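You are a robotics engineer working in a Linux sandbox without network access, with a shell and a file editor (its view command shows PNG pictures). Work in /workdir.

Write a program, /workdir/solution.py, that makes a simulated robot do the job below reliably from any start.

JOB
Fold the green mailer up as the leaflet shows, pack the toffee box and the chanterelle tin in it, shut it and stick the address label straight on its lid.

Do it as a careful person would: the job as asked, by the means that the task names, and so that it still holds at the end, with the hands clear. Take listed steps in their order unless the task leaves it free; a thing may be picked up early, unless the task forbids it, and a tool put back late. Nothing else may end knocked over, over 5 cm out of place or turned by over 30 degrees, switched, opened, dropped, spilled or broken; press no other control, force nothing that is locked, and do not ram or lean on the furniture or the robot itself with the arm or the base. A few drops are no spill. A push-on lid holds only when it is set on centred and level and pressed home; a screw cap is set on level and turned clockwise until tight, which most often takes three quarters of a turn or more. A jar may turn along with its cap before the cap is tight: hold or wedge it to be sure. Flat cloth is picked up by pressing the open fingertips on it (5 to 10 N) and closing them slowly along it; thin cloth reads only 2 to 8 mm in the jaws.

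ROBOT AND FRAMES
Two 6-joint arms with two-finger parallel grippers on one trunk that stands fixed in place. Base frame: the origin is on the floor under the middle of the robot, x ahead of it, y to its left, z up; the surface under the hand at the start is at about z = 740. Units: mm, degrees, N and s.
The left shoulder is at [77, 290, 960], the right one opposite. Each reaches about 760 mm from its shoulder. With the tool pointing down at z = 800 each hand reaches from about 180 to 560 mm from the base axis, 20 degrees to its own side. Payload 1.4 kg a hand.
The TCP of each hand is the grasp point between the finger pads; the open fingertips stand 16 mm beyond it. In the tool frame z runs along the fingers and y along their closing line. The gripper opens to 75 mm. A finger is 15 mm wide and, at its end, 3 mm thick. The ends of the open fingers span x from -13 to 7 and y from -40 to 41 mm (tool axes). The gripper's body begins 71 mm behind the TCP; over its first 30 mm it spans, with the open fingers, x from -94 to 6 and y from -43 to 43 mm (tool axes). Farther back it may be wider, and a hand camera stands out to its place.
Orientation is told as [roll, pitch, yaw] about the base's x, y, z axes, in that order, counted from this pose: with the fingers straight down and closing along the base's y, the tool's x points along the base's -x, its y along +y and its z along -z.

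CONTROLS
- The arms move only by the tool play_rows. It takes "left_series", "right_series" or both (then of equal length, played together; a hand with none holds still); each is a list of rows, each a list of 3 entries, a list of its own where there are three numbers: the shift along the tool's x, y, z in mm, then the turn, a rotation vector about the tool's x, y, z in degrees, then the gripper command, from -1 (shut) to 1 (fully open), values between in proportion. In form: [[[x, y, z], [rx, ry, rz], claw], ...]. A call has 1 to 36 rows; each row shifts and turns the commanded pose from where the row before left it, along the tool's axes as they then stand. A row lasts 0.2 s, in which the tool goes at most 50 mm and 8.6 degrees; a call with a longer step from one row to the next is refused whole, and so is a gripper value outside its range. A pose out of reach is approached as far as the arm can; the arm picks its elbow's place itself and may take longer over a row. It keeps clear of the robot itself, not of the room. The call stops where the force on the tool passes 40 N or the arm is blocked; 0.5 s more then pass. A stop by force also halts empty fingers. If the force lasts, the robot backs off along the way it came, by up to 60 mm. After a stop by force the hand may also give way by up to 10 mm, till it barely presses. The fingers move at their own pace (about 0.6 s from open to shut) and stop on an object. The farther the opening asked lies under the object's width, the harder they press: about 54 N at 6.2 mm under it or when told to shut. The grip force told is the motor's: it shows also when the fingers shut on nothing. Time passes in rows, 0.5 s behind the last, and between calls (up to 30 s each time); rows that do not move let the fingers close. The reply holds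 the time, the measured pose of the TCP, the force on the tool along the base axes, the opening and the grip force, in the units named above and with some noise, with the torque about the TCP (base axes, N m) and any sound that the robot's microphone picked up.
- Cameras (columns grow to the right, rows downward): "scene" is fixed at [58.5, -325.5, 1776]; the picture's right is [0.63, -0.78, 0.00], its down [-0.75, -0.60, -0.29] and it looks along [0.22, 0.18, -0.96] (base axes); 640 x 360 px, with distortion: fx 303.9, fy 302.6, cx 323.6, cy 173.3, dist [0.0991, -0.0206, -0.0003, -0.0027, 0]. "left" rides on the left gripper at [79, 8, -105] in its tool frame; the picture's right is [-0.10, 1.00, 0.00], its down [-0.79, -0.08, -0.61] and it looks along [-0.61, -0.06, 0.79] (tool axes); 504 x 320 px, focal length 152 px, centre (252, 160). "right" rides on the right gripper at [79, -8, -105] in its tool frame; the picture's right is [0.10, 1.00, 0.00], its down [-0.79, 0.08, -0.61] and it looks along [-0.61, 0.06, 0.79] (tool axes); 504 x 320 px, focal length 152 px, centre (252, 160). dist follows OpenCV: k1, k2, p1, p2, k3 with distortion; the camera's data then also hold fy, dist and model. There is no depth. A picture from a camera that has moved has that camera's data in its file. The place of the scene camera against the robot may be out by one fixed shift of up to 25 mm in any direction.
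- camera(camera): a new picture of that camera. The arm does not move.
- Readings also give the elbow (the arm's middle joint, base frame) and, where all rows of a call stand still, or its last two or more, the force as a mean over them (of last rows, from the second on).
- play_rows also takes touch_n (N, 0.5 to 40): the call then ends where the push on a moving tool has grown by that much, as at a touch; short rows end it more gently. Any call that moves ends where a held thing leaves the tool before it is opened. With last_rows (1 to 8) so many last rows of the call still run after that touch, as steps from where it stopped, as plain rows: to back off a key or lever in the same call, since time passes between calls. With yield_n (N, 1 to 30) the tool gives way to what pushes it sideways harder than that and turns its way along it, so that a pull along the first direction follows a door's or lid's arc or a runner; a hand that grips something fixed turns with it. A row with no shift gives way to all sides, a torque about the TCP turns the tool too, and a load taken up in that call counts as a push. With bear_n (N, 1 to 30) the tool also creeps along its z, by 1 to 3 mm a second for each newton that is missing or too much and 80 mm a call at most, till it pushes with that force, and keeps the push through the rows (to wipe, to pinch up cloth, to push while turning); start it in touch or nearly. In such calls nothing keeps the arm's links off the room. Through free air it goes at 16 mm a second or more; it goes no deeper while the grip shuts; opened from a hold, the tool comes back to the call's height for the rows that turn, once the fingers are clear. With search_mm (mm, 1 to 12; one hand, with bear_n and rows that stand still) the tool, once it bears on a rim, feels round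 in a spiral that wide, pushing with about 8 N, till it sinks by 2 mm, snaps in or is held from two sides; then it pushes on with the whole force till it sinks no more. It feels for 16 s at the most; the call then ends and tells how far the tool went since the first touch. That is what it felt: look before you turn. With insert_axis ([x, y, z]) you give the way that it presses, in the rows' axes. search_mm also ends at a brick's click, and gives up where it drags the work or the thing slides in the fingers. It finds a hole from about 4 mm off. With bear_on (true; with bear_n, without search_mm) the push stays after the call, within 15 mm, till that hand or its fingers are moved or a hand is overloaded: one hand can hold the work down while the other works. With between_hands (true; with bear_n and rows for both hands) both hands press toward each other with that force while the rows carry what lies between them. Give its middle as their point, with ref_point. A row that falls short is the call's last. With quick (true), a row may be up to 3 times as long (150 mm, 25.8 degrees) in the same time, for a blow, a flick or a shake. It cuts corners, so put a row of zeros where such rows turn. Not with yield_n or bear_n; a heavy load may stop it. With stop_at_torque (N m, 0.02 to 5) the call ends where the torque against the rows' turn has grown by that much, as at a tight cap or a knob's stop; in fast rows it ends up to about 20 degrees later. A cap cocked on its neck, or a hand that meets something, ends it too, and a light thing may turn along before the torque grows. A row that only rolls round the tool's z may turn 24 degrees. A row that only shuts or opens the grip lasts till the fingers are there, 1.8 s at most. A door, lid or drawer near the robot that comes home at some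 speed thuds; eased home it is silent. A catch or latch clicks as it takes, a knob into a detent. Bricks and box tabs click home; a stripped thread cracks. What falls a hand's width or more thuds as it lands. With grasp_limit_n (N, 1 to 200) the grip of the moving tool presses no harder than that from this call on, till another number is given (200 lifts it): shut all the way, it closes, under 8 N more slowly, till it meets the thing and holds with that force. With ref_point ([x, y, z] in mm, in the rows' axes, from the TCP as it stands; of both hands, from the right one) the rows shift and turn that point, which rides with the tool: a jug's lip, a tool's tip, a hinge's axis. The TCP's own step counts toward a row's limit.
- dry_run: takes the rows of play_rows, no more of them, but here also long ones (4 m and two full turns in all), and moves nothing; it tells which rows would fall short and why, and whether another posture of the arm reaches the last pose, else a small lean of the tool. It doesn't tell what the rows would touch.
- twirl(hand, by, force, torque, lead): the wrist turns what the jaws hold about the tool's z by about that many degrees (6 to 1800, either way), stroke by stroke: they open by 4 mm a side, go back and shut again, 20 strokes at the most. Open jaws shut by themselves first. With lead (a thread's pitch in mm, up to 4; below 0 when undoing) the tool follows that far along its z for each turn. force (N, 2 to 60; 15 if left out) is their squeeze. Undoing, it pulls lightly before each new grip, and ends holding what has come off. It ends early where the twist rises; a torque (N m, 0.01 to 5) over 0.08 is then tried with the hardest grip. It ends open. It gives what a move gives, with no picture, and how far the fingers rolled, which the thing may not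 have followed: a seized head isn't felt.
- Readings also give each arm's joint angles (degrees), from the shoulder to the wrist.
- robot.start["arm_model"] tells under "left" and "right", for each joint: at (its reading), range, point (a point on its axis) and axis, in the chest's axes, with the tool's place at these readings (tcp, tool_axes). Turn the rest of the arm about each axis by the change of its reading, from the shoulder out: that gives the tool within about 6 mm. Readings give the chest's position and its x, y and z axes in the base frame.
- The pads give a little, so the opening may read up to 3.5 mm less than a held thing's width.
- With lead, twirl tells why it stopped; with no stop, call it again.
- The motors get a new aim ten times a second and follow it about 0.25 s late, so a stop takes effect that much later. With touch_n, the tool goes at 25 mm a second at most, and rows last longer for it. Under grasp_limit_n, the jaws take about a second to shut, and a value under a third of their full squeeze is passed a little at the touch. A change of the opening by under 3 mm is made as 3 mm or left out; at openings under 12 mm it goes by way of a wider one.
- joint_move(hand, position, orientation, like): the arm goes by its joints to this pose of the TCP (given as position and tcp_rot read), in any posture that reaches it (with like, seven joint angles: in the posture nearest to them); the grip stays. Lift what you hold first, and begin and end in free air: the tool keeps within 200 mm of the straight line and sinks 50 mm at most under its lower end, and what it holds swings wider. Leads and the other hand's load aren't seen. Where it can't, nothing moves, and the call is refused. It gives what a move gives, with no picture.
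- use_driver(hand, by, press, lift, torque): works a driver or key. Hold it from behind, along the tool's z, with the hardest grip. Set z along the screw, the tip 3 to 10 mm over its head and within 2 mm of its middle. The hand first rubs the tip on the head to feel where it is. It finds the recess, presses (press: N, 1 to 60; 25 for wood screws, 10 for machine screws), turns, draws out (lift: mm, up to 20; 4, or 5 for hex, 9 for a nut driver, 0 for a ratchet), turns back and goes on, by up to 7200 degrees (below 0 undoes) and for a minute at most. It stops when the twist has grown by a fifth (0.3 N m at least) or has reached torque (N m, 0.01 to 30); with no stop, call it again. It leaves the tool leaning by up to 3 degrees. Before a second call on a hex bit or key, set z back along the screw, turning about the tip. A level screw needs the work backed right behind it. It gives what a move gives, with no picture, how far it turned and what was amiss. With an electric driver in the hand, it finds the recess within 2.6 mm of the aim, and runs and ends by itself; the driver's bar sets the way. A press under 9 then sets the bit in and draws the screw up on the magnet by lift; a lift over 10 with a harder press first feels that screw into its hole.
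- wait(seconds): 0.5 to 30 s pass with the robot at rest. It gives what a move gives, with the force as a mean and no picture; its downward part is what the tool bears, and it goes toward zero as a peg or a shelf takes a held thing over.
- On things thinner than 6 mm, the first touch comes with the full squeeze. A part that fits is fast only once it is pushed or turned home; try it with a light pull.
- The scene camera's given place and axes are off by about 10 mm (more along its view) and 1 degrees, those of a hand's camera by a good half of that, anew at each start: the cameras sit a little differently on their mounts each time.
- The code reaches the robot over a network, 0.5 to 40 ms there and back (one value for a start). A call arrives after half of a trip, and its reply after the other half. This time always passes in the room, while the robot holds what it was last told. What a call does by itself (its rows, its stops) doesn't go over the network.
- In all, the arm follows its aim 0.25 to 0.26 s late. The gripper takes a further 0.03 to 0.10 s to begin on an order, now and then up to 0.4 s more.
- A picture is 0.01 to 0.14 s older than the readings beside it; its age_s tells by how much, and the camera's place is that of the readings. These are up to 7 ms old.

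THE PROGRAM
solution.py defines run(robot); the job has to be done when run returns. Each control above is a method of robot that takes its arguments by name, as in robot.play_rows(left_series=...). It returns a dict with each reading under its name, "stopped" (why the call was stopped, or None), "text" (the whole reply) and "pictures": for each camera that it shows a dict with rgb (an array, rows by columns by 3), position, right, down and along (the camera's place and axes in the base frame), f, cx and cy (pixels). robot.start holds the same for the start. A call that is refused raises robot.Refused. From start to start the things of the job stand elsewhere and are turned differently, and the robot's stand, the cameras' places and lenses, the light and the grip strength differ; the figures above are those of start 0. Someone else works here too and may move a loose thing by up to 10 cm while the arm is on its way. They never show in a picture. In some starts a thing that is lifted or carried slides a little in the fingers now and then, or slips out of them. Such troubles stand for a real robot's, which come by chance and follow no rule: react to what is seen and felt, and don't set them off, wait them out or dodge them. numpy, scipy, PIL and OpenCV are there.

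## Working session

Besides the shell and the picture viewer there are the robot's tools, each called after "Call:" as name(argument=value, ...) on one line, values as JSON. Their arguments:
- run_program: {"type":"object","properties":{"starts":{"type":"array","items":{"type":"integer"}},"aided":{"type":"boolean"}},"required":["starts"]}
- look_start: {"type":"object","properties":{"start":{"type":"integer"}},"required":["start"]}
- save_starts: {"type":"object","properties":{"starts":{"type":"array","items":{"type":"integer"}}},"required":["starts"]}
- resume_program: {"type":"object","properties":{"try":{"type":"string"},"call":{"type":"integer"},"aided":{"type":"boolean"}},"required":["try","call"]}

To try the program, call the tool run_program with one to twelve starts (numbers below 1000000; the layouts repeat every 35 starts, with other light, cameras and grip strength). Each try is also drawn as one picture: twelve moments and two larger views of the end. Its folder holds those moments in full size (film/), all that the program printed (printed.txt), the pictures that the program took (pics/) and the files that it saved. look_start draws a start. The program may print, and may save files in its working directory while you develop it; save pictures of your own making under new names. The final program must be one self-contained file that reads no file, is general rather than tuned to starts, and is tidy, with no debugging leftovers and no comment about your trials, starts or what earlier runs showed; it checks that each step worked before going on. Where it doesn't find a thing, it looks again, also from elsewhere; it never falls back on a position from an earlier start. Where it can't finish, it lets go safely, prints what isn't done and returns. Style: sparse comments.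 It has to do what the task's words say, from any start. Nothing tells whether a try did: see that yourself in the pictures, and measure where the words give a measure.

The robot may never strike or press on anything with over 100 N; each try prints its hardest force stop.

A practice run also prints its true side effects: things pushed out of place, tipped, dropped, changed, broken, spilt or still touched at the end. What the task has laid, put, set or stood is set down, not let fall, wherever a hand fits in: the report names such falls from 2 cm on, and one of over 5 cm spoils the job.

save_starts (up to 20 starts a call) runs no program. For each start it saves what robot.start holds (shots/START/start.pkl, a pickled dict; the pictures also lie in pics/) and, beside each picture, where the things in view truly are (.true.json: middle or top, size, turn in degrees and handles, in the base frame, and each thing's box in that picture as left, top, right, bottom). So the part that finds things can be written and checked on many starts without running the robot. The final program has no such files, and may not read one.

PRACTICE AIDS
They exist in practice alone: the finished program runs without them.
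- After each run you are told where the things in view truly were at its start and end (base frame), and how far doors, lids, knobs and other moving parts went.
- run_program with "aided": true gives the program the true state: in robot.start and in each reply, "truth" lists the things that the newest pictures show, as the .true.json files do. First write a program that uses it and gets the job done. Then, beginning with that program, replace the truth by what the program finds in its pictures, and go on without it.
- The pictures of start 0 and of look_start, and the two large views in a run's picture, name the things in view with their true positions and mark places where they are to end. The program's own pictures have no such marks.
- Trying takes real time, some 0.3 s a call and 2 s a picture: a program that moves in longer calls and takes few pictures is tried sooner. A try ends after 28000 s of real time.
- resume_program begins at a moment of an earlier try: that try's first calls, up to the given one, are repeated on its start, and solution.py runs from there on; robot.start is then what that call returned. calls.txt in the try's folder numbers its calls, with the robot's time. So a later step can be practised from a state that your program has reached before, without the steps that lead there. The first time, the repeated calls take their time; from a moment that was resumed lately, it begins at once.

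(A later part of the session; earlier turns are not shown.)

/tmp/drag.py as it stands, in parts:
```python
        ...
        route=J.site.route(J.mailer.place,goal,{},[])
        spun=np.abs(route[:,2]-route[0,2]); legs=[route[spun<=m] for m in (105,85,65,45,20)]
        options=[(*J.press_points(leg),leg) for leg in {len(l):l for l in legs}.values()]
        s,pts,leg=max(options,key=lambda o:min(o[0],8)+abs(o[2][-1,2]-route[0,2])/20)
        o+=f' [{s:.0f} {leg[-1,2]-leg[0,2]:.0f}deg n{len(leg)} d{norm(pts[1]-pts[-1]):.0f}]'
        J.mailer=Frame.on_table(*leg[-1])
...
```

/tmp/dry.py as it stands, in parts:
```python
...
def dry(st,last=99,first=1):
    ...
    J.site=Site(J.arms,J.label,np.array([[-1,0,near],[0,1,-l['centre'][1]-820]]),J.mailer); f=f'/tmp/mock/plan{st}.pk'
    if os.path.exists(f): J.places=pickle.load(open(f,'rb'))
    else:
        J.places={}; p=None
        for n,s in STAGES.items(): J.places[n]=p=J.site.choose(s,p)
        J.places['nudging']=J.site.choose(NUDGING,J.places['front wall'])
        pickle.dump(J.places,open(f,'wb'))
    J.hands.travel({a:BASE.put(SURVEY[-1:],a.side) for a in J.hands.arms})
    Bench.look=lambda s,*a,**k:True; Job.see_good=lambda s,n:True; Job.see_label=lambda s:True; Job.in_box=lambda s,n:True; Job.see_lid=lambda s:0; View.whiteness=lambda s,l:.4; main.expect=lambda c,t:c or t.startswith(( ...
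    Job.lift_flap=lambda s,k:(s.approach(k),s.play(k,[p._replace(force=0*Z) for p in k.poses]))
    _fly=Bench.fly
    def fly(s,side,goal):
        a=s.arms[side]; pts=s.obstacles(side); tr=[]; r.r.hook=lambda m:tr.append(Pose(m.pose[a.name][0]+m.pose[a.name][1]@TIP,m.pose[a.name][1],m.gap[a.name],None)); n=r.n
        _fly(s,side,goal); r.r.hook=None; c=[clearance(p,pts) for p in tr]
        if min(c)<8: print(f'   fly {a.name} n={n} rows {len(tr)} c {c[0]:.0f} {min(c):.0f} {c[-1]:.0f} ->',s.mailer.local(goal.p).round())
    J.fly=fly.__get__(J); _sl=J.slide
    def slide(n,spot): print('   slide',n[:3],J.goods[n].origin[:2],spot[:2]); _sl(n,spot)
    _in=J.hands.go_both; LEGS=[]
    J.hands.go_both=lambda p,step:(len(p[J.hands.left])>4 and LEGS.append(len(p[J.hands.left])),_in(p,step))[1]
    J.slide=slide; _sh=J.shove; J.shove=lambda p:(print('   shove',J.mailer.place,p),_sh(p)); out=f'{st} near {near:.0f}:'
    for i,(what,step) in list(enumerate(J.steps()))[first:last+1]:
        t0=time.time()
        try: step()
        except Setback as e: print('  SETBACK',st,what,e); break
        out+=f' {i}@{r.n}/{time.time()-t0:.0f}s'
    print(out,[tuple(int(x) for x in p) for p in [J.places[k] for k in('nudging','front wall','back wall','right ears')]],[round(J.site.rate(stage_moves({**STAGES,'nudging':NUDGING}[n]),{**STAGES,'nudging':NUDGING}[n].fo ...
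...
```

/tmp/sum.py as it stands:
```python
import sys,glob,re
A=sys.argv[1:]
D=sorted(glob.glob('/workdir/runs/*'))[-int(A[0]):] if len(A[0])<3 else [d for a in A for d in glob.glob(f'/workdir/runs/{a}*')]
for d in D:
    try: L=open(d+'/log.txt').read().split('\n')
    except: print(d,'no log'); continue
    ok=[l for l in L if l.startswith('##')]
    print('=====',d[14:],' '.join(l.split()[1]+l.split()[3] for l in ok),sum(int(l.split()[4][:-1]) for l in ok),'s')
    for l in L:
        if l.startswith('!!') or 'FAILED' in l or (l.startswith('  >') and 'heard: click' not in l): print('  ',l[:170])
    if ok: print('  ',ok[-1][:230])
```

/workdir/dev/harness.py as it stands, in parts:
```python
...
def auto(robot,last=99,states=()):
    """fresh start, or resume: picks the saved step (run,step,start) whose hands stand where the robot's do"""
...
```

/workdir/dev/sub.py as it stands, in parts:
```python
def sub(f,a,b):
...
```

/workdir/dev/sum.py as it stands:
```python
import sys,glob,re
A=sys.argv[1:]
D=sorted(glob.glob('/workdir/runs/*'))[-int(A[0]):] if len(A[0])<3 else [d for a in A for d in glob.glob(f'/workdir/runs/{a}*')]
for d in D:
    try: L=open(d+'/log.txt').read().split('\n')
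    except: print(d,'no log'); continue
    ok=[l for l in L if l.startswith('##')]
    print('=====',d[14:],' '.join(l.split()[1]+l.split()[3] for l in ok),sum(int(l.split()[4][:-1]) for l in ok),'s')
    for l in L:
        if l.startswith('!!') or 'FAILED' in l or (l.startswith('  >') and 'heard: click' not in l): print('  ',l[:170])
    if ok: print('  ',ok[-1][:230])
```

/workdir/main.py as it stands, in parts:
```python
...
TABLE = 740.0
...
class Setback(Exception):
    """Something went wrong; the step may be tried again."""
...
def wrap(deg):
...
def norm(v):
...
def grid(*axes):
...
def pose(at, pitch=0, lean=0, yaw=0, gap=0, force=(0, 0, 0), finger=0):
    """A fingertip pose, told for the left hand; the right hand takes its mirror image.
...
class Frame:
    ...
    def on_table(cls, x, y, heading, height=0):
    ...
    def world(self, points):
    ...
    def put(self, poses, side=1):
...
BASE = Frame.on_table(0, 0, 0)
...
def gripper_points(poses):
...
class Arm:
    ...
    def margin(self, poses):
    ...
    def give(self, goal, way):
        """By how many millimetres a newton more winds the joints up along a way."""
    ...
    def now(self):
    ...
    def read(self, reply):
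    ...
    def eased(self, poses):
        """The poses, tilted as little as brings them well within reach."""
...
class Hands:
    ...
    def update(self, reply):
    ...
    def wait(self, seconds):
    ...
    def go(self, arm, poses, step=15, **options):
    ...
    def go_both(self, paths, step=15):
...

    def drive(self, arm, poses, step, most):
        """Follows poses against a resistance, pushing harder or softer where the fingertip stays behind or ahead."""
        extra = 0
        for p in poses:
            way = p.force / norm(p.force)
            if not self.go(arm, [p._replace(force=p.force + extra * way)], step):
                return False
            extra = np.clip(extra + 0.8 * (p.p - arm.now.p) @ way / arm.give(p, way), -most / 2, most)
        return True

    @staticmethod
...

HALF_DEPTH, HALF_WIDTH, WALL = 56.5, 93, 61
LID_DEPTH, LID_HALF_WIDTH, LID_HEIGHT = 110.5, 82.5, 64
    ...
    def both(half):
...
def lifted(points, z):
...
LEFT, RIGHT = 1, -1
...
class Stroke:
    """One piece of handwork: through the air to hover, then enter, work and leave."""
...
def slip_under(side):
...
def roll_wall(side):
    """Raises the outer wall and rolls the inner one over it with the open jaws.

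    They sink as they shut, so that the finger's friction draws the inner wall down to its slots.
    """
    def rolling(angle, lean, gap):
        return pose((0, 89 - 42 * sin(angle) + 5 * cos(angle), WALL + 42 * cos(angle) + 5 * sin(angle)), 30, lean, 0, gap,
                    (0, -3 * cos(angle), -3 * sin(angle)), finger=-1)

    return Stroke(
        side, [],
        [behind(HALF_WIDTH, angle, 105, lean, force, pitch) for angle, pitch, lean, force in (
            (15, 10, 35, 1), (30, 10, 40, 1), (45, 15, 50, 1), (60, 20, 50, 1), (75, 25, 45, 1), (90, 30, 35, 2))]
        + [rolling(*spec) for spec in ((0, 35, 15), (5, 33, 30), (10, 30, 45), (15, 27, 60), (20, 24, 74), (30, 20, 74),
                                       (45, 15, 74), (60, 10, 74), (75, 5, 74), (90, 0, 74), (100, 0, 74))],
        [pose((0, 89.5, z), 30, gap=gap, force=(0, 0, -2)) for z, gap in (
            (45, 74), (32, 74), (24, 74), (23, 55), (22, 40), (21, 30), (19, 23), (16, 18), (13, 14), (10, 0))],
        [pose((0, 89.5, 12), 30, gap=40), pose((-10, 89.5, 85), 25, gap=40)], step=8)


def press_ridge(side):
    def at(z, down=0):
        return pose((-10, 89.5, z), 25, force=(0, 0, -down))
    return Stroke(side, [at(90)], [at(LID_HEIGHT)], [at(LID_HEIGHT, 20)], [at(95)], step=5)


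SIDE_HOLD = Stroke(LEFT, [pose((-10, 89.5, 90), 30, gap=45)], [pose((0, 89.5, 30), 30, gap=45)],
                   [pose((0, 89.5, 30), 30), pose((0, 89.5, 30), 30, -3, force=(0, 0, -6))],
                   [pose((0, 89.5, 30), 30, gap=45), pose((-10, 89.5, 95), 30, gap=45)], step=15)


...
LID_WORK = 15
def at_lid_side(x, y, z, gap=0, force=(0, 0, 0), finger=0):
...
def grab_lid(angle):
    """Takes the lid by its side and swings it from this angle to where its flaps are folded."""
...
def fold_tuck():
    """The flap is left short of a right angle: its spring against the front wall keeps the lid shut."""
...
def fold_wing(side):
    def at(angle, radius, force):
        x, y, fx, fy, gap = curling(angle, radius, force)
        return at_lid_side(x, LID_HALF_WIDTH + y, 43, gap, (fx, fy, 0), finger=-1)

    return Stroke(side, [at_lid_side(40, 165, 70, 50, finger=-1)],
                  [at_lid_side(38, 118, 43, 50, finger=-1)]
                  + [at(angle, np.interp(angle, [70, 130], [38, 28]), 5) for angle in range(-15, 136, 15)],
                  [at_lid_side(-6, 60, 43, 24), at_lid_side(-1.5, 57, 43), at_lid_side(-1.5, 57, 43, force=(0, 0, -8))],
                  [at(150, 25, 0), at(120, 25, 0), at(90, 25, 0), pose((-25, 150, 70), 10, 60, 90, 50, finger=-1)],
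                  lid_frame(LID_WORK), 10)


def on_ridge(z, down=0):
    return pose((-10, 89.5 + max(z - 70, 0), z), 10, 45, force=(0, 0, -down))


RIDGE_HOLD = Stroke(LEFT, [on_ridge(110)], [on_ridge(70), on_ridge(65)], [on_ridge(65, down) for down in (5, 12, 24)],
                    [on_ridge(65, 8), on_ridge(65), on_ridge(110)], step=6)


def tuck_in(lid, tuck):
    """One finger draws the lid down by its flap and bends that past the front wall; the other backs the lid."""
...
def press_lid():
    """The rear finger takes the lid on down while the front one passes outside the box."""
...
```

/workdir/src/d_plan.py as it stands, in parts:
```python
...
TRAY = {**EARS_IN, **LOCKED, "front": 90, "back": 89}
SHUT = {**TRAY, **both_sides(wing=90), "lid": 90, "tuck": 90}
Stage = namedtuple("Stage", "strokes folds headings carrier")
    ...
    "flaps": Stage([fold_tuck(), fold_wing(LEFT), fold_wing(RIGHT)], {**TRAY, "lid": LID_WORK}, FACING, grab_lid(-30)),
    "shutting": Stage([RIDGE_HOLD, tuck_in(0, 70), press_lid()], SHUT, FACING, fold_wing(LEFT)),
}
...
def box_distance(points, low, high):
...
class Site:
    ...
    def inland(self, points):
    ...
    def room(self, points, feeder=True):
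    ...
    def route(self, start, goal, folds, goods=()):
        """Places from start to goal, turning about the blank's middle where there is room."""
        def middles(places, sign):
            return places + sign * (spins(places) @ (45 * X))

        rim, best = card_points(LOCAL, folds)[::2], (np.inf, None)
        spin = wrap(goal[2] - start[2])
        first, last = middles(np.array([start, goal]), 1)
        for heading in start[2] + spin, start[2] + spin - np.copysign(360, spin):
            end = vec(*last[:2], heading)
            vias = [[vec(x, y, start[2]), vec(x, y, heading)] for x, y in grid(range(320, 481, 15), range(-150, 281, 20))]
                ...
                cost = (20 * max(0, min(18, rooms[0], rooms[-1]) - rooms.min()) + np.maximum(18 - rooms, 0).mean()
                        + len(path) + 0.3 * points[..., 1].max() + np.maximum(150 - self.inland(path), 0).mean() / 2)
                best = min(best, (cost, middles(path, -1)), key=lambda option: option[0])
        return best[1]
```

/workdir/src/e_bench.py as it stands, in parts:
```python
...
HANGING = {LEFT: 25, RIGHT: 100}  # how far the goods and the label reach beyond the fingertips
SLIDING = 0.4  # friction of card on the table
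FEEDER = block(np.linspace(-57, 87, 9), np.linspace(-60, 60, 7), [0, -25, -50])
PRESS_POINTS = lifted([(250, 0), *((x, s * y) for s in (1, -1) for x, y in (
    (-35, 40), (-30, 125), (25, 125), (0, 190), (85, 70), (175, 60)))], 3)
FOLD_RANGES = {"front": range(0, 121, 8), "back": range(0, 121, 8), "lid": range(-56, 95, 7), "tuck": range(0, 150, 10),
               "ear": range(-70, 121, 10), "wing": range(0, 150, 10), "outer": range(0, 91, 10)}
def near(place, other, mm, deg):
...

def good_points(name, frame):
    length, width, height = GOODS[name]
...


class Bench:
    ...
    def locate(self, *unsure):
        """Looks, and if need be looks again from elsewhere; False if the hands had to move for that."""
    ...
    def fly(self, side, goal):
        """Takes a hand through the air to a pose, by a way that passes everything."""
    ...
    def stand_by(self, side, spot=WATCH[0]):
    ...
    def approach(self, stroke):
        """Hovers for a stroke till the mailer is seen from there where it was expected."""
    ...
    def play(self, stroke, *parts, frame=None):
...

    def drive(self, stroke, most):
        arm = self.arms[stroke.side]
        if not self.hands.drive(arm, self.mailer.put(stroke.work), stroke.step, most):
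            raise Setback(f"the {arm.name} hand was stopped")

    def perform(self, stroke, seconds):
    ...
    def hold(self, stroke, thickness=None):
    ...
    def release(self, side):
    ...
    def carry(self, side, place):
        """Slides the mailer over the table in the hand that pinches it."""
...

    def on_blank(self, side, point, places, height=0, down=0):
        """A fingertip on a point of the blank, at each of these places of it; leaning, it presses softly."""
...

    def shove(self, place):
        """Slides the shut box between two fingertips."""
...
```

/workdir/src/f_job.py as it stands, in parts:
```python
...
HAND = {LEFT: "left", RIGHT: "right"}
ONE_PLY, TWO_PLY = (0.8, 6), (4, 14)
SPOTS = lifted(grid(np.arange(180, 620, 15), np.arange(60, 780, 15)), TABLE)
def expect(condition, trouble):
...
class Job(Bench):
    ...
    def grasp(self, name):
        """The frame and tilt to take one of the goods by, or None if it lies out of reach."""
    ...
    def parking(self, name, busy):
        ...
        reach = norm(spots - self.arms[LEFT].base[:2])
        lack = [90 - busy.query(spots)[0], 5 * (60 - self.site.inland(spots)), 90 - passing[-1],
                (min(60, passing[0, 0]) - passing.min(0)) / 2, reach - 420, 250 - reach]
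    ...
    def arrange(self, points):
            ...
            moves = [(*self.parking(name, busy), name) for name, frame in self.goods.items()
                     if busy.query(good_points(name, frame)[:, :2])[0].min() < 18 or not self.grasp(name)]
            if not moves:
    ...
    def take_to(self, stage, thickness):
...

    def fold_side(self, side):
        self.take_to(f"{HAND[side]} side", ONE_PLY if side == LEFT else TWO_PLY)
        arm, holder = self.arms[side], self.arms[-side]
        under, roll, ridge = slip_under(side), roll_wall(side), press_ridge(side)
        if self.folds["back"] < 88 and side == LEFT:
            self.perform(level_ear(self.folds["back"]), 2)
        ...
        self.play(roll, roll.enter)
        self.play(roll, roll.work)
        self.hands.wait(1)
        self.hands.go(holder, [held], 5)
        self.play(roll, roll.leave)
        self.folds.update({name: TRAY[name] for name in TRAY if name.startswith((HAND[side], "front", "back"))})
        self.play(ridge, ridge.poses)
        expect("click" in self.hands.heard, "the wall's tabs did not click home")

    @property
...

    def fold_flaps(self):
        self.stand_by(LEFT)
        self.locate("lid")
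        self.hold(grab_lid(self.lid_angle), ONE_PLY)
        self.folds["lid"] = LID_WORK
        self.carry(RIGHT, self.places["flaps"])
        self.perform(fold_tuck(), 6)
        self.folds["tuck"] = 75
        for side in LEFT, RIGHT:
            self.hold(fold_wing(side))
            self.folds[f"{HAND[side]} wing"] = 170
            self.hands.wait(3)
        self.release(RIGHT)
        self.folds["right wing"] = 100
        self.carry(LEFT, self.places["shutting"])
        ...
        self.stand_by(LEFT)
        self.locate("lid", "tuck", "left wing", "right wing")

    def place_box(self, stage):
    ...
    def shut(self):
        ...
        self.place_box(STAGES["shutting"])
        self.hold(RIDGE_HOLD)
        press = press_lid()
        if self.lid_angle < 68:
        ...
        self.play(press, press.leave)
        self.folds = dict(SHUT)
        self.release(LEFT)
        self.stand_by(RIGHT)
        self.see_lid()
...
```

```bash
cd /workdir; cp -r src /tmp/src_086; cat > /tmp/e1.py <<'EOF'
exec(open('/tmp/sub.py').read())
# closed-loop push that may follow the holder
sub('a','''    def drive(self, arm, poses, step, most):
        """Follows poses against a resistance, pushing harder or softer where the fingertip stays behind or ahead."""
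        extra = 0
        for p in poses:
            way = p.force / norm(p.force)
            if not self.go(arm, [p._replace(force=p.force + extra * way)], step):
                return False
            extra = np.clip(extra + 0.8 * (p.p - arm.now.p) @ way / arm.give(p, way), -most / 2, most)
        return True
''','''    def drive(self, arm, poses, step, most, holder=None):
        """Follows poses against a resistance, pushing harder or softer where the fingertip stays behind or ahead.

        With a holder, the poses go along with that hand as it gives way.
        """
        extra, first = 0, holder and holder.now
        for p in poses:
            if holder:
                spin = holder.now.R @ first.R.T
                p, = Frame(holder.now.p - spin @ first.p, spin).put([p])
            way = p.force / (norm(p.force) + 1e-9)
            if not self.go(arm, [p._replace(force=p.force + extra * way)], step):
                return False
            if p.force.any():
                extra = np.clip(extra + 0.8 * (p.p - arm.now.p) @ way / arm.give(p, way), -most / 2, most)
        return True
''')
sub('c','''    return Stroke(side, [at_lid_side(40, 165, 70, 50, finger=-1)],
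                  [at_lid_side(38, 118, 43, 50, finger=-1)]
                  + [at(angle, np.interp(angle, [70, 130], [38, 28]), 5) for angle in range(-15, 136, 15)],
                  [at_lid_side(-6, 60, 43, 24), at_lid_side(-1.5, 57, 43), at_lid_side(-1.5, 57, 43, force=(0, 0, -8))],
''','''    return Stroke(side, [at_lid_side(40, 165, 70, 50, finger=-1)], [at_lid_side(38, 118, 46, 50, finger=-1), at(-15, 37, 0)],
                  [at(angle, np.interp(angle, [60, 130], [37, 28]), 4) for angle in (5, 15, 25, 35, 48, 62, 78, 95, 115, 135)]
                  + [at_lid_side(-6, 60, 46, 24), at_lid_side(-1.5, 57, 46)],
''')
sub('c','''        return at_lid_side(x, LID_HALF_WIDTH + y, 43, gap, (fx, fy, 0), finger=-1)''','''        return at_lid_side(x, LID_HALF_WIDTH + y, 46, gap, (fx, fy, 0), finger=-1)''')
sub('c','''def press_ridge(side):
    def at(z, down=0):
        return pose((-10, 89.5, z), 25, force=(0, 0, -down))
    return Stroke(side, [at(90)], [at(LID_HEIGHT)], [at(LID_HEIGHT, 20)], [at(95)], step=5)


SIDE_HOLD = Stroke(LEFT, [pose((-10, 89.5, 90), 30, gap=45)], [pose((0, 89.5, 30), 30, gap=45)],
                   [pose((0, 89.5, 30), 30), pose((0, 89.5, 30), 30, -3, force=(0, 0, -6))],
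                   [pose((0, 89.5, 30), 30, gap=45), pose((-10, 89.5, 95), 30, gap=45)], step=15)
''','''def press_ridge(side, across):
    """On the ridge's inner edge the fingertips have the best lever on the tabs."""
    def at(z, down=0):
        return pose((0, across, z), 25, gap=4, force=(0, 0, -down))
    return Stroke(side, [at(90)], [at(LID_HEIGHT + 2)], [at(LID_HEIGHT, down) for down in (10, 20, 28, 28)],
                  [at(LID_HEIGHT, 10), at(LID_HEIGHT), at(95)], step=5)


def pinch_side(side):
    def at(x, z, gap, lean=0, down=0):
        return pose((x, RIDGE, z), 30, lean, 0, gap, (0, 0, -down))
    return Stroke(side, [at(-10, 90, 45)], [at(0, 30, 45)], [at(0, 30, 0), at(0, 30, 0, -3, 6)],
                  [at(0, 30, 45), at(-10, 95, 45)], step=15)


SIDE_HOLD = pinch_side(LEFT)
''')
sub('c','''        [pose((0, 89.5, z), 30, gap=gap, force=(0, 0, -2)) for z, gap in (''','''        [pose((0, RIDGE, z), 30, gap=gap, force=(0, 0, -2)) for z, gap in (''')
sub('c','''        [pose((0, 89.5, 12), 30, gap=40), pose((-10, 89.5, 85), 25, gap=40)], step=8)''','''        [pose((0, RIDGE, 12), 30, gap=40), pose((-10, RIDGE, 85), 25, gap=40)], step=8)''')
sub('b','''HALF_DEPTH, HALF_WIDTH, WALL = 56.5, 93, 61''','''HALF_DEPTH, HALF_WIDTH, WALL, RIDGE = 56.5, 93, 61, 89.5''')
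sub('c','''def on_ridge(z, down=0):
    return pose((-10, 89.5 + max(z - 70, 0), z), 10, 45, force=(0, 0, -down))


RIDGE_HOLD = Stroke(LEFT, [on_ridge(110)], [on_ridge(70), on_ridge(65)], [on_ridge(65, down) for down in (5, 12, 24)],
                    [on_ridge(65, 8), on_ridge(65), on_ridge(110)], step=6)


''','')
sub('d','''Stage([RIDGE_HOLD, tuck_in(0, 70), press_lid()]''','''Stage([tuck_in(0, 70), press_lid()]''')
sub('f','''        self.hold(RIDGE_HOLD)
''','')
sub('f','''        self.folds = dict(SHUT)
        self.release(LEFT)
        self.stand_by(RIGHT)''','''        self.folds = dict(SHUT)
        self.stand_by(RIGHT)''')
# side walls
sub('f','''    def fold_side(self, side):
        self.take_to(f"{HAND[side]} side", ONE_PLY if side == LEFT else TWO_PLY)
        arm, holder = self.arms[side], self.arms[-side]
        under, roll, ridge = slip_under(side), roll_wall(side), press_ridge(side)
''','''    def roll_side(self, side):
        """Rolls a side wall in and leaves it pinched."""
        arm, holder = self.arms[side], self.arms[-side]
        under, roll = slip_under(side), roll_wall(side)
''')
sub('f','''        self.play(roll, roll.work)
        self.hands.wait(1)
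        self.hands.go(holder, [held], 5)
        self.play(roll, roll.leave)
        self.folds.update({name: TRAY[name] for name in TRAY if name.startswith((HAND[side], "front", "back"))})
        self.play(ridge, ridge.poses)
        expect("click" in self.hands.heard, "the wall's tabs did not click home")
''','''        self.worked = [f"{HAND[side]} outer"]
        if not self.hands.go(arm, self.mailer.put(roll.work), roll.step):  # the tabs' snap can stop the hands
            self.play(roll, roll.work[-1:])
        self.hands.wait(1)
        self.hands.go(holder, [held], 5)
        self.holds[side] = roll
        expect(TWO_PLY[0] < arm.gap < TWO_PLY[1], "the side wall did not roll in")
        self.folds.update({name: TRAY[name] for name in TRAY if name.startswith((HAND[side], "front", "back"))})

    def fold_side(self, side):
        self.take_to(f"{HAND[side]} side", ONE_PLY if side == LEFT else TWO_PLY)
        if f"{HAND[side]} inner" in self.folds:
            self.hold(pinch_side(side), TWO_PLY)
        else:
            self.roll_side(side)
        wall = side * self.mailer.local(self.arms[side].now.p)[1]
        self.release(side)
        for inward in 3.5, 6.5, 0.5:
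            ridge = press_ridge(side, wall - inward)
            self.play(ridge, ridge.poses)
            if "click" in self.hands.heard:
                return
        raise Setback("the wall's tabs did not click home")
''')
sub('f','''    def fold_flaps(self):
        self.stand_by(LEFT)
        self.locate("lid")
        self.hold(grab_lid(self.lid_angle), ONE_PLY)
        self.folds["lid"] = LID_WORK
        self.carry(RIGHT, self.places["flaps"])
        self.perform(fold_tuck(), 6)
        self.folds["tuck"] = 75
        for side in LEFT, RIGHT:
            self.hold(fold_wing(side))
            self.folds[f"{HAND[side]} wing"] = 170
            self.hands.wait(3)
        self.release(RIGHT)
''','''    def crease_wing(self, side):
        """Folds a wing flat onto the lid and keeps hold of both."""
        stroke = fold_wing(side)
        for _ in range(3):
            self.release(side)
            self.approach(stroke)
            self.play(stroke, stroke.hover, stroke.enter)
            self.drive(stroke, 3, self.arms[-side])
            self.holds[side] = stroke
            if self.arms[side].gap > WING_PLY:
                self.folds[f"{HAND[side]} wing"] = 170
                return self.hands.wait(3)
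        raise Setback(f"the {HAND[side]} wing did not fold")

    def fold_flaps(self):
        self.stand_by(LEFT)
        self.locate("lid")
        self.worked = ["tuck", "left wing", "right wing"]
        self.hold(grab_lid(self.lid_angle), ONE_PLY)
        self.folds["lid"] = LID_WORK
        self.carry(RIGHT, self.places["flaps"])
        if self.folds["tuck"] < 55:
            self.perform(fold_tuck(), 6)
            self.folds["tuck"] = 75
        for side in LEFT, RIGHT:
            self.crease_wing(side)
        self.release(RIGHT)
''')
sub('f','''        self.locate("lid", "tuck", "left wing", "right wing")
''','''        self.locate("lid")
        expect(min(self.folds["left wing"], self.folds["right wing"]) > 70 and self.folds["tuck"] > 50, "a flap did not stay folded")
''')
sub('f','''ONE_PLY, TWO_PLY = (0.8, 6), (4, 14)''','''ONE_PLY, TWO_PLY, WING_PLY = (0.8, 6), (5, 14), 2.6''')
sub('e','''    def drive(self, stroke, most):
        arm = self.arms[stroke.side]
        if not self.hands.drive(arm, self.mailer.put(stroke.work), stroke.step, most):''','''    def drive(self, stroke, most, holder=None):
        arm = self.arms[stroke.side]
        if not self.hands.drive(arm, self.mailer.put(stroke.work), stroke.step, most, holder):''')
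# drag with slip
sub('e','''SLIDING = 0.4  # friction of card on the table
''','''SLIDING = 0.4  # friction of card on the table
SLIP = 0.3  # how much farther a fingertip goes than the blank that it drags
''')
sub('e','''PRESS_POINTS = lifted([(250, 0), *((x, s * y) for s in (1, -1) for x, y in (
    (-35, 40), (-30, 125), (25, 125), (0, 190), (85, 70), (175, 60)))], 3)
''','''PRESSABLE = [((-52, -78), (275, 78)), ((-52, -220), (53, 220)), ((-52, -140), (99, 140))]
PRESS_POINTS = lifted(grid(range(-30, 260, 35), range(-190, 191, 38)), 3)
''')
sub('e','''def good_points(name, frame):''','''def trails(points, places):
    """The ways of fingertips that drag the blank by these points, and how far they keep from its rim."""
    frames, local = [Frame.on_table(*place) for place in places], [points]
    for before, after in zip(frames, frames[1:]):
        local.append(local[-1] + SLIP * (local[-1] - after.local(before.world(local[-1]))))
    inside = np.max([-box_distance(np.array(local)[..., :2], *corners) for corners in PRESSABLE], axis=0)
    return np.stack([frame.world(p) for frame, p in zip(frames, local)], 1), inside.min(0)


def good_points(name, frame):''')
s=open('/workdir/src/e_bench.py').read()
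a=s.index('    def on_blank('); b=s.index('    def shove(')
s=s[:a]+'''    def on_blank(self, side, way, height=0, down=0):
        """A fingertip along a way over the blank; leaning, it presses softly."""
        tips = (way + (height - TABLE) * Z) * (1, side, 1)
        steps = np.diff(tips, axis=0, prepend=tips[:1])
        poses = [pose(p, np.interp(p[0], [220, 360], [-25, 5]), 35, force=down * (SLIDING * step / (norm(step) + 1) - Z))
                 for p, step in zip(tips, steps)]
        return [self.arms[side].eased([p])[0] for p in BASE.put(poses, side)]

    def press_points(self, leg):
        """The best two points to drag the blank by along this leg, and how well they will do."""
        def rate(side, way):
            poses = self.on_blank(side, way)
            return min(2 * self.arms[side].margin(poses), self.site.room(gripper_points(poses)),
                       self.site.inland(way).min() - 25, 15)

        ways, inside = trails(PRESS_POINTS, leg)
        usable = inside > min(14, np.sort(inside)[-8])
        points, ways = PRESS_POINTS[usable], ways[usable][:, np.linspace(0, len(leg) - 1, 4).astype(int)]
        left, right = (np.minimum([rate(side, way) for way in ways], inside[usable] - 8) for side in (LEFT, RIGHT))
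        abreast, apart = (ways[:, None] - ways)[..., 1].min(2), norm(points[:, None] - points)
        score = np.minimum(np.minimum.outer(left, right), np.minimum(abreast - 100, (apart - 170) / 4)) + apart / 100
        return score.max(), points[list(np.unravel_index(score.argmax(), score.shape))]

    def drag(self, place):
        """Slides the flat blank under two fingertips, leg by leg."""
        def tips(side, part, *how):
            return self.on_blank(side, ways[side][part], *how)

        def together(step, *parts):
            paths = {arm: sum((tips(side, *part) for part in parts), []) for side, arm in self.arms.items()}
            if not self.hands.go_both(paths, step):
                raise Setback("the blank could not be moved")

        first, whole, last = slice(1), slice(None), slice(-1, None)
        for done in range(9):
            if near(self.mailer.place, place, 14 + 2 * done, 5 + done / 2):
                return
            route = self.site.route(self.mailer.place, place, self.folds, self.goods.values())
            spun = np.abs(route[:, 2] - route[0, 2])
            legs = [route[spun <= most] for most in (90, 70, 50, 25)]
            options = [(*self.press_points(leg), leg) for leg in {len(leg): leg for leg in legs}.values()]
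            _, points, leg = max(options, key=lambda option: min(option[0], 8) + abs(option[2][-1, 2] - route[0, 2]) / 20)
            ways = dict(zip((LEFT, RIGHT), trails(points, leg)[0]))
            for side in sorted(self.arms, key=lambda side: side * (self.arms[side].now.p - ways[side][0])[1]):
                self.fly(side, tips(side, first, 70)[0])
            if not (self.locate() and near(self.mailer.place, leg[0], 15, 6)):
                continue
            leg[0] += (*(self.mailer.place - leg[0])[:2], wrap(self.mailer.heading - leg[0, 2]))
            ways = dict(zip((LEFT, RIGHT), trails(points, leg)[0]))
            together(8, (first, 12), (first, 0), (first, 0, 8))
            self.mailer = Frame.on_table(*leg[len(leg) // 2])
            together(15, (whole, 0, 8))
            self.mailer = Frame.on_table(*leg[-1])
            together(12, (last, 0, 4), (last, 0), (last, 8), (last, 70))
            self.locate()
        raise Setback("the blank does not get to its place")

'''+s[b:]
open('/workdir/src/e_bench.py','w').write(s)
sub('d','''                        + len(path) + 0.3 * points[..., 1].max() + np.maximum(150 - self.inland(path), 0).mean() / 2)''',
'''                        + len(path) + 0.3 * points[..., 1].max() * (not goods) + np.maximum(150 - self.inland(path), 0).mean() / 2)''')
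sub('f','''.min() < 18 or not self.grasp(name)]''','''.min() < 28 or not self.grasp(name)]''')
sub('f','''        lack = [90 - busy.query(spots)[0],''','''        lack = [100 - busy.query(spots)[0],''')
EOF
python3 /tmp/e1.py && python3 dev/build.py && sed -i 's/for m in (105,85,65,45,20)/for m in (90,70,50,25)/; s/norm(pts\[1\]-pts\[-1\])/norm(pts[0]-pts[1])/' /tmp/drag.py && time python3 /tmp/drag.py 0 1 2 3 4 5 6 7 26 29; grep -n "folds.update\|inner" src/f_job.py src/d_plan.py | head
```

```text
0 [315. -50.   2.] -> [374. -80.  90.]: [12 88deg n19 d239]
1 [400.  17. 104.] -> [386. -65.  90.]: [18 -14deg n7 d288]
2 [ 548.  -29. -150.] -> [386. -65.  90.]: [17 -69deg n13 d228] [15 -51deg n14 d248]
3 [444. -81.  23.] -> [410. -50.  90.]: [17 67deg n13 d257]
4 [455.  11. -15.] -> [410. -50.  90.]: [13 88deg n16 d236] [18 18deg n13 d283]
5 [397.   9. -55.] -> [398. -35.  90.]: [8 70deg n15 d193] [17 75deg n18 d257]
6 [507. 142. -74.] -> [386.  40.  90.]: [17 64deg n12 d232] [14 64deg n14 d286] [17 35deg n13 d270]
7 [ 465. -100.    4.] -> [410. -50.  90.]: [10 86deg n16 d209]
26 [401.  37. -65.] -> [386. -35.  90.]: [8 66deg n15 d193] [10 89deg n16 d209]
29 [415. 198. -40.] -> [398.  25.  90.]: [8 65deg n16 d193] [17 65deg n12 d257]
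src/f_job.py:295:        self.folds.update({name: TRAY[name] for name in TRAY if name.startswith((HAND[side], "front", "back"))})
src/f_job.py:299:        if f"{HAND[side]} inner" in self.folds:
src/f_job.py:346:        self.folds.update({"left wing": 100, "lid": -5})
src/d_plan.py:9:LOCKED = both_sides(outer=90, ridge=90, inner=90)
src/d_plan.py:24:                        {**TRAY, "right outer": 0, "right ridge": 0, "right inner": 0}, FACING, SIDE_HOLD),
real	0m27.463s
user	0m27.367s
sys	0m0.112s
```

```bash
cd /workdir; grep "^## [59] " runs/086_start29/log.txt runs/086_start2/log.txt | cut -c1-80; cat > solution.py <<'EOF'
exec(open('/workdir/dev/harness.py').read()); main.ATTEMPTS=2
def run(robot): auto(robot,99,[(86,9,29),(86,5,2)])
EOF
rm -f /tmp/mock/plan*.pk; sed -i "s/main.ONE_PLY=main.TWO_PLY=None/main.ONE_PLY=main.TWO_PLY=(-9,99); main.WING_PLY=-1/; s/    J.slide=slide;/    J.hands.__class__.heard=property(lambda s:'click',lambda s,v:0); J.slide=slide;/" /tmp/dry.py; timeout 500 python3 /tmp/dry.py 29 2>&1 | tail -12 | cut -c1-400
```

```text
runs/086_start29/log.txt:## 5 ok @209 85s [440. 135.  -2.] fr90 ba79 li-40 tu8 l
runs/086_start29/log.txt:## 9 ok @277 52s [396. 163.  -1.] fr89 ba89 li-40 tu8 l
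runs/086_start2/log.txt:## 5 ok @186 87s [407. -51. -10.] fr90 ba78 li-32 tu7 lf
   slide cha [374. 446.] [375. 510.]
29 near 304: 1@5/1s 2@33/6s 3@63/1s 4@75/1s 5@88/0s 6@100/0s 7@117/0s 8@130/0s 9@140/0s 10@185/0s 11@199/0s 12@210/0s 13@218/0s [(398, 25, 90), (398, 100, 90), (398, 70, 90), (434, 160, 0)] [40, 40, 40, 40, 38, 40, 40, 40, 40] (25, 90) legs [16, 16, 10] rows 2098
```

Call:
resume_program(try="086_start29", call=277, aided=true)

```text
start 29: the program ran to its end; ended at 763 s after 116 calls; force stops 0; side effects: none; picture: runs/089_start29/film.png
truly, at the start (base frame, mm): green mailer middle [415.0, 198.0, 741.0], turned -130.0 degrees; toffee box middle [543.0, 460.0, 749.0], turned -8.0 degrees; green mailer inside top [418.0, 195.0, 743.0], turned -130.0 degrees; chanterelle tin middle [374.0, 446.0, 749.0], turned -122.0 degrees; address label middle [376.0, -217.0, 815.0], turned -92.0 degrees; green mailer right inner wall middle [292.0, 52.0, 741.0], turned to 0.0 degrees (shut 90.0, open 0.0); green mailer right wall top middle [313.0, 77.0, 741.0], turned to 0.0 degrees (shut 90.0, open 0.0); green mailer right outer wall middle [335.0, 103.0, 741.0], turned to -0.0 degrees (shut 90.0, open 0.0); green mailer front wall middle [348.0, 254.0, 741.0], turned to 0.0 degrees (shut 90.0, open 0.0); green mailer right back ear middle [406.0, 55.0, 741.0], turned to 0.0 degrees (shut 90.0, open 0.0); green mailer right front ear middle [275.0, 165.0, 741.0], turned to -0.0 degrees (shut 90.0, open 0.0); green mailer left front ear middle [423.0, 341.0, 741.0], turned to -0.0 degrees (shut 90.0, open 0.0); green mailer right lid wing middle [480.0, 6.0, 741.0], turned to 0.0 degrees (shut 90.0, open 0.0); green mailer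 left outer wall middle [495.0, 293.0, 741.0], turned to -0.0 degrees (shut 90.0, open 0.0); label feeder middle [402.0, -218.0, 777.0], turned -92.0 degrees; green mailer left wall top middle [517.0, 319.0, 741.0], turned to 0.0 degrees (shut 90.0, open 0.0)
truly, at the end (base frame, mm): green mailer middle [419.0, 7.0, 741.0], turned -90.0 degrees; toffee box middle [412.0, 4.0, 752.0], turned -93.0 degrees; chanterelle tin middle [414.0, 6.0, 770.0], turned 87.0 degrees; address label middle [376.0, -217.0, 815.0], turned -92.0 degrees; label feeder middle [402.0, -218.0, 777.0], turned -92.0 degrees; green mailer left wall top middle [420.0, 97.0, 803.0], turned to 82.9 degrees (shut 90.0, open 0.0); green mailer left lid wing middle [417.0, 83.0, 814.0], turned to 103.1 degrees (shut 90.0, open 0.0); green mailer right lid wing middle [416.0, -72.0, 814.0], turned to 98.9 degrees (shut 90.0, open 0.0); green mailer right wall top middle [419.0, -84.0, 803.0], turned to 81.4 degrees (shut 90.0, open 0.0); green mailer left outer wall middle [420.0, 100.0, 772.0], turned to 89.6 degrees (shut 90.0, open 0.0); green mailer left inner wall middle [420.0, 93.0, 773.0], turned to 96.4 degrees (shut 90.0, open 0.0); green mailer tuck flap middle [357.0, 7.0, 869.0], turned to 18.3 degrees (shut 90.0, open 0.0); green mailer right outer wall middle [419.0, -87.0, 772.0], turned to 89.6 degrees (shut 90.0, open 0.0); green mailer right inner wall middle [419.0, -80.0, 774.0], turned to 97.8 degrees (shut 90.0, open 0.0); green mailer lid middle [429.0, 6.0, 832.0], turned to 56.5 degrees (shut 90.0, open 0.0); flower wreath middle [410.0, -423.0, 818.0], turned -90.0 degrees
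truly, parts that move: green mailer right inner wall turns from 90 (shut) to 0 (open) degrees: 0 at the start, 0 to 99.7 on the way, 97.8 at the end; green mailer right wall top turns from 90 (shut) to 0 (open) degrees: 0 at the start, -0.3 to 94.1 on the way, 81.4 at the end; green mailer right outer wall turns from 90 (shut) to 0 (open) degrees: -0 at the start, -0 to 89.8 on the way, 89.6 at the end; green mailer front wall turns from 90 (shut) to 0 (open) degrees: 0 at the start, 0 to 139.6 on the way, 90.9 at the end; green mailer right back ear turns from 90 (shut) to 0 (open) degrees: 0 at the start, -73.6 to 144.7 on the way, 89.5 at the end; green mailer right front ear turns from 90 (shut) to 0 (open) degrees: -0 at the start, -9.7 to 136 on the way, 89.5 at the end; green mailer left front ear turns from 90 (shut) to 0 (open) degrees: -0 at the start, -9.7 to 134.9 on the way, 89.5 at the end; green mailer right lid wing turns from 90 (shut) to 0 (open) degrees: 0 at the start, -1.2 to 172 on the way, 98.9 at the end
11 FAIL 393
```

Call:
resume_program(try="086_start2", call=186, aided=true)

```text
start 2: the program ran to its end; ended at 465 s after 37 calls; force stops 1, the hardest at 40 N; side effects: parcel front is still touched; parcel left front ear is still touched; picture: runs/090_start2/film.png
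truly, at the start (base frame, mm): green mailer middle [548.0, -29.0, 741.0], turned 120.0 degrees; toffee box middle [450.0, 341.0, 749.0], turned -72.0 degrees; green mailer inside top [544.0, -31.0, 743.0], turned 120.0 degrees; chanterelle tin middle [338.0, 261.0, 749.0], turned -165.0 degrees; address label middle [485.0, -396.0, 815.0], turned -53.0 degrees; green mailer tuck flap middle [328.0, -158.0, 741.0], turned to -0.0 degrees (shut 90.0, open 0.0); green mailer lid middle [399.0, -116.0, 741.0], turned to -0.0 degrees (shut 90.0, open 0.0); green mailer right lid wing middle [345.0, -26.0, 741.0], turned to 0.0 degrees (shut 90.0, open 0.0); green mailer right inner wall middle [451.0, 136.0, 741.0], turned to 0.0 degrees (shut 90.0, open 0.0); green mailer right wall top middle [468.0, 107.0, 741.0], turned to 0.0 degrees (shut 90.0, open 0.0); green mailer back wall middle [472.0, -73.0, 741.0], turned to -0.0 degrees (shut 90.0, open 0.0); green mailer left lid wing middle [451.0, -207.0, 741.0], turned to 0.0 degrees (shut 90.0, open 0.0); green mailer right back ear middle [416.0, 27.0, 741.0], turned to 0.0 degrees (shut 90.0, open 0.0); green mailer right outer wall middle [485.0, 78.0, 741.0], turned to -0.0 degrees (shut 90.0, open 0.0); green mailer left back ear middle [532.0, -172.0, 741.0], turned to 0.0 degrees (shut 90.0, open 0.0); green mailer right front ear middle [564.0, 113.0, 741.0], turned to -0.0 degrees (shut 90.0, open 0.0)
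truly, at the end (base frame, mm): green mailer middle [407.0, -52.0, 742.0], turned -101.0 degrees; toffee box middle [450.0, 341.0, 749.0], turned -72.0 degrees; green mailer inside top [411.0, -52.0, 743.0], turned -101.0 degrees; chanterelle tin middle [328.0, 336.0, 749.0], turned -167.0 degrees; address label middle [485.0, -396.0, 815.0], turned -53.0 degrees; green mailer left front ear middle [394.0, 44.0, 771.0], turned to 87.8 degrees (shut 90.0, open 0.0); green mailer left back ear middle [460.0, 35.0, 773.0], turned to 78.6 degrees (shut 90.0, open 0.0); green mailer right front ear middle [358.0, -138.0, 771.0], turned to 79.3 degrees (shut 90.0, open 0.0); green mailer left inner wall middle [435.0, 89.0, 791.0], turned to 61.3 degrees (shut 90.0, open 0.0); green mailer left outer wall middle [431.0, 69.0, 750.0], turned to 16.0 degrees (shut 90.0, open 0.0); green mailer front wall middle [352.0, -41.0, 772.0], turned to 90.0 degrees (shut 90.0, open 0.0); green mailer left wall top middle [437.0, 100.0, 761.0], turned to 37.5 degrees (shut 90.0, open 0.0); green mailer right outer wall middle [383.0, -173.0, 742.0], turned to 0.6 degrees (shut 90.0, open 0.0); green mailer right back ear middle [423.0, -151.0, 773.0], turned to 79.7 degrees (shut 90.0, open 0.0); green mailer back wall middle [465.0, -63.0, 772.0], turned to 85.3 degrees (shut 90.0, open 0.0); green mailer left lid wing middle [520.0, 33.0, 847.0], turned to 0.2 degrees (shut 90.0, open 0.0)
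truly, parts that move: green mailer tuck flap turns from 90 (shut) to 0 (open) degrees: -0 at the start, -0 to 24.4 on the way, 7.2 at the end; green mailer lid turns from 90 (shut) to 0 (open) degrees: -0 at the start, -59.4 to 6 on the way, -31.7 at the end; green mailer right lid wing turns from 90 (shut) to 0 (open) degrees: 0 at the start, -0.2 to 0.2 on the way, 0.1 at the end; green mailer right inner wall turns from 90 (shut) to 0 (open) degrees: 0 at the start, 0 to 0.3 on the way, 0.2 at the end; green mailer right wall top turns from 90 (shut) to 0 (open) degrees: 0 at the start, -0.3 to 0.4 on the way, 0.3 at the end; green mailer back wall turns from 90 (shut) to 0 (open) degrees: -0 at the start, -0 to 154 on the way, 85.3 at the end; green mailer left lid wing turns from 90 (shut) to 0 (open) degrees: 0 at the start, 0 to 0.3 on the way, 0.2 at the end; green mailer right back ear turns from 90 (shut) to 0 (open) degrees: 0 at the start, -55.7 to 136.7 on the way, 79.7 at the end
6 FAIL 223
```

```bash
cd /workdir; python3 /tmp/sum.py 2; ls -la --time-style=full-iso runs/089*/log.txt runs/09*/log.txt runs/089*/step*.pk runs/09*/step*.pk | cut -c30-
```

```text
===== 089_start29 10@347 11@393 507 s
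   !! [366] Setback: the lid did not stay shut.
   !! [393] Setback: the lid did not stay shut.
   ## 11 FAIL @393 184s [419.   7.   0.] fr91 ba90 li58 tu18 lfe90 lbe90 lw103 lo90 lr83 li96 rfe90 rbe90 rw99 ro90 rr81 ri98  
===== 090_start2 6@223 234 s
   !! [208] Setback: the wall's tabs did not click home.
   !! [223] Setback: the jaws missed the card.
   ## 6 FAIL @223 234s [407. -52. -11.] fr90 ba85 li-32 tu7 lfe88 lbe79 lo16 lr38 li61 rfe79 rbe80  
7 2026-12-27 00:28:51.013283436 +0000 runs/089_start29/log.txt
5 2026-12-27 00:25:47.126938333 +0000 runs/089_start29/step10.pk
2 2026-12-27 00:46:33.832849285 +0000 runs/090_start2/log.txtls: cannot access 'runs/09*/step*.pk': No such file or directory
```

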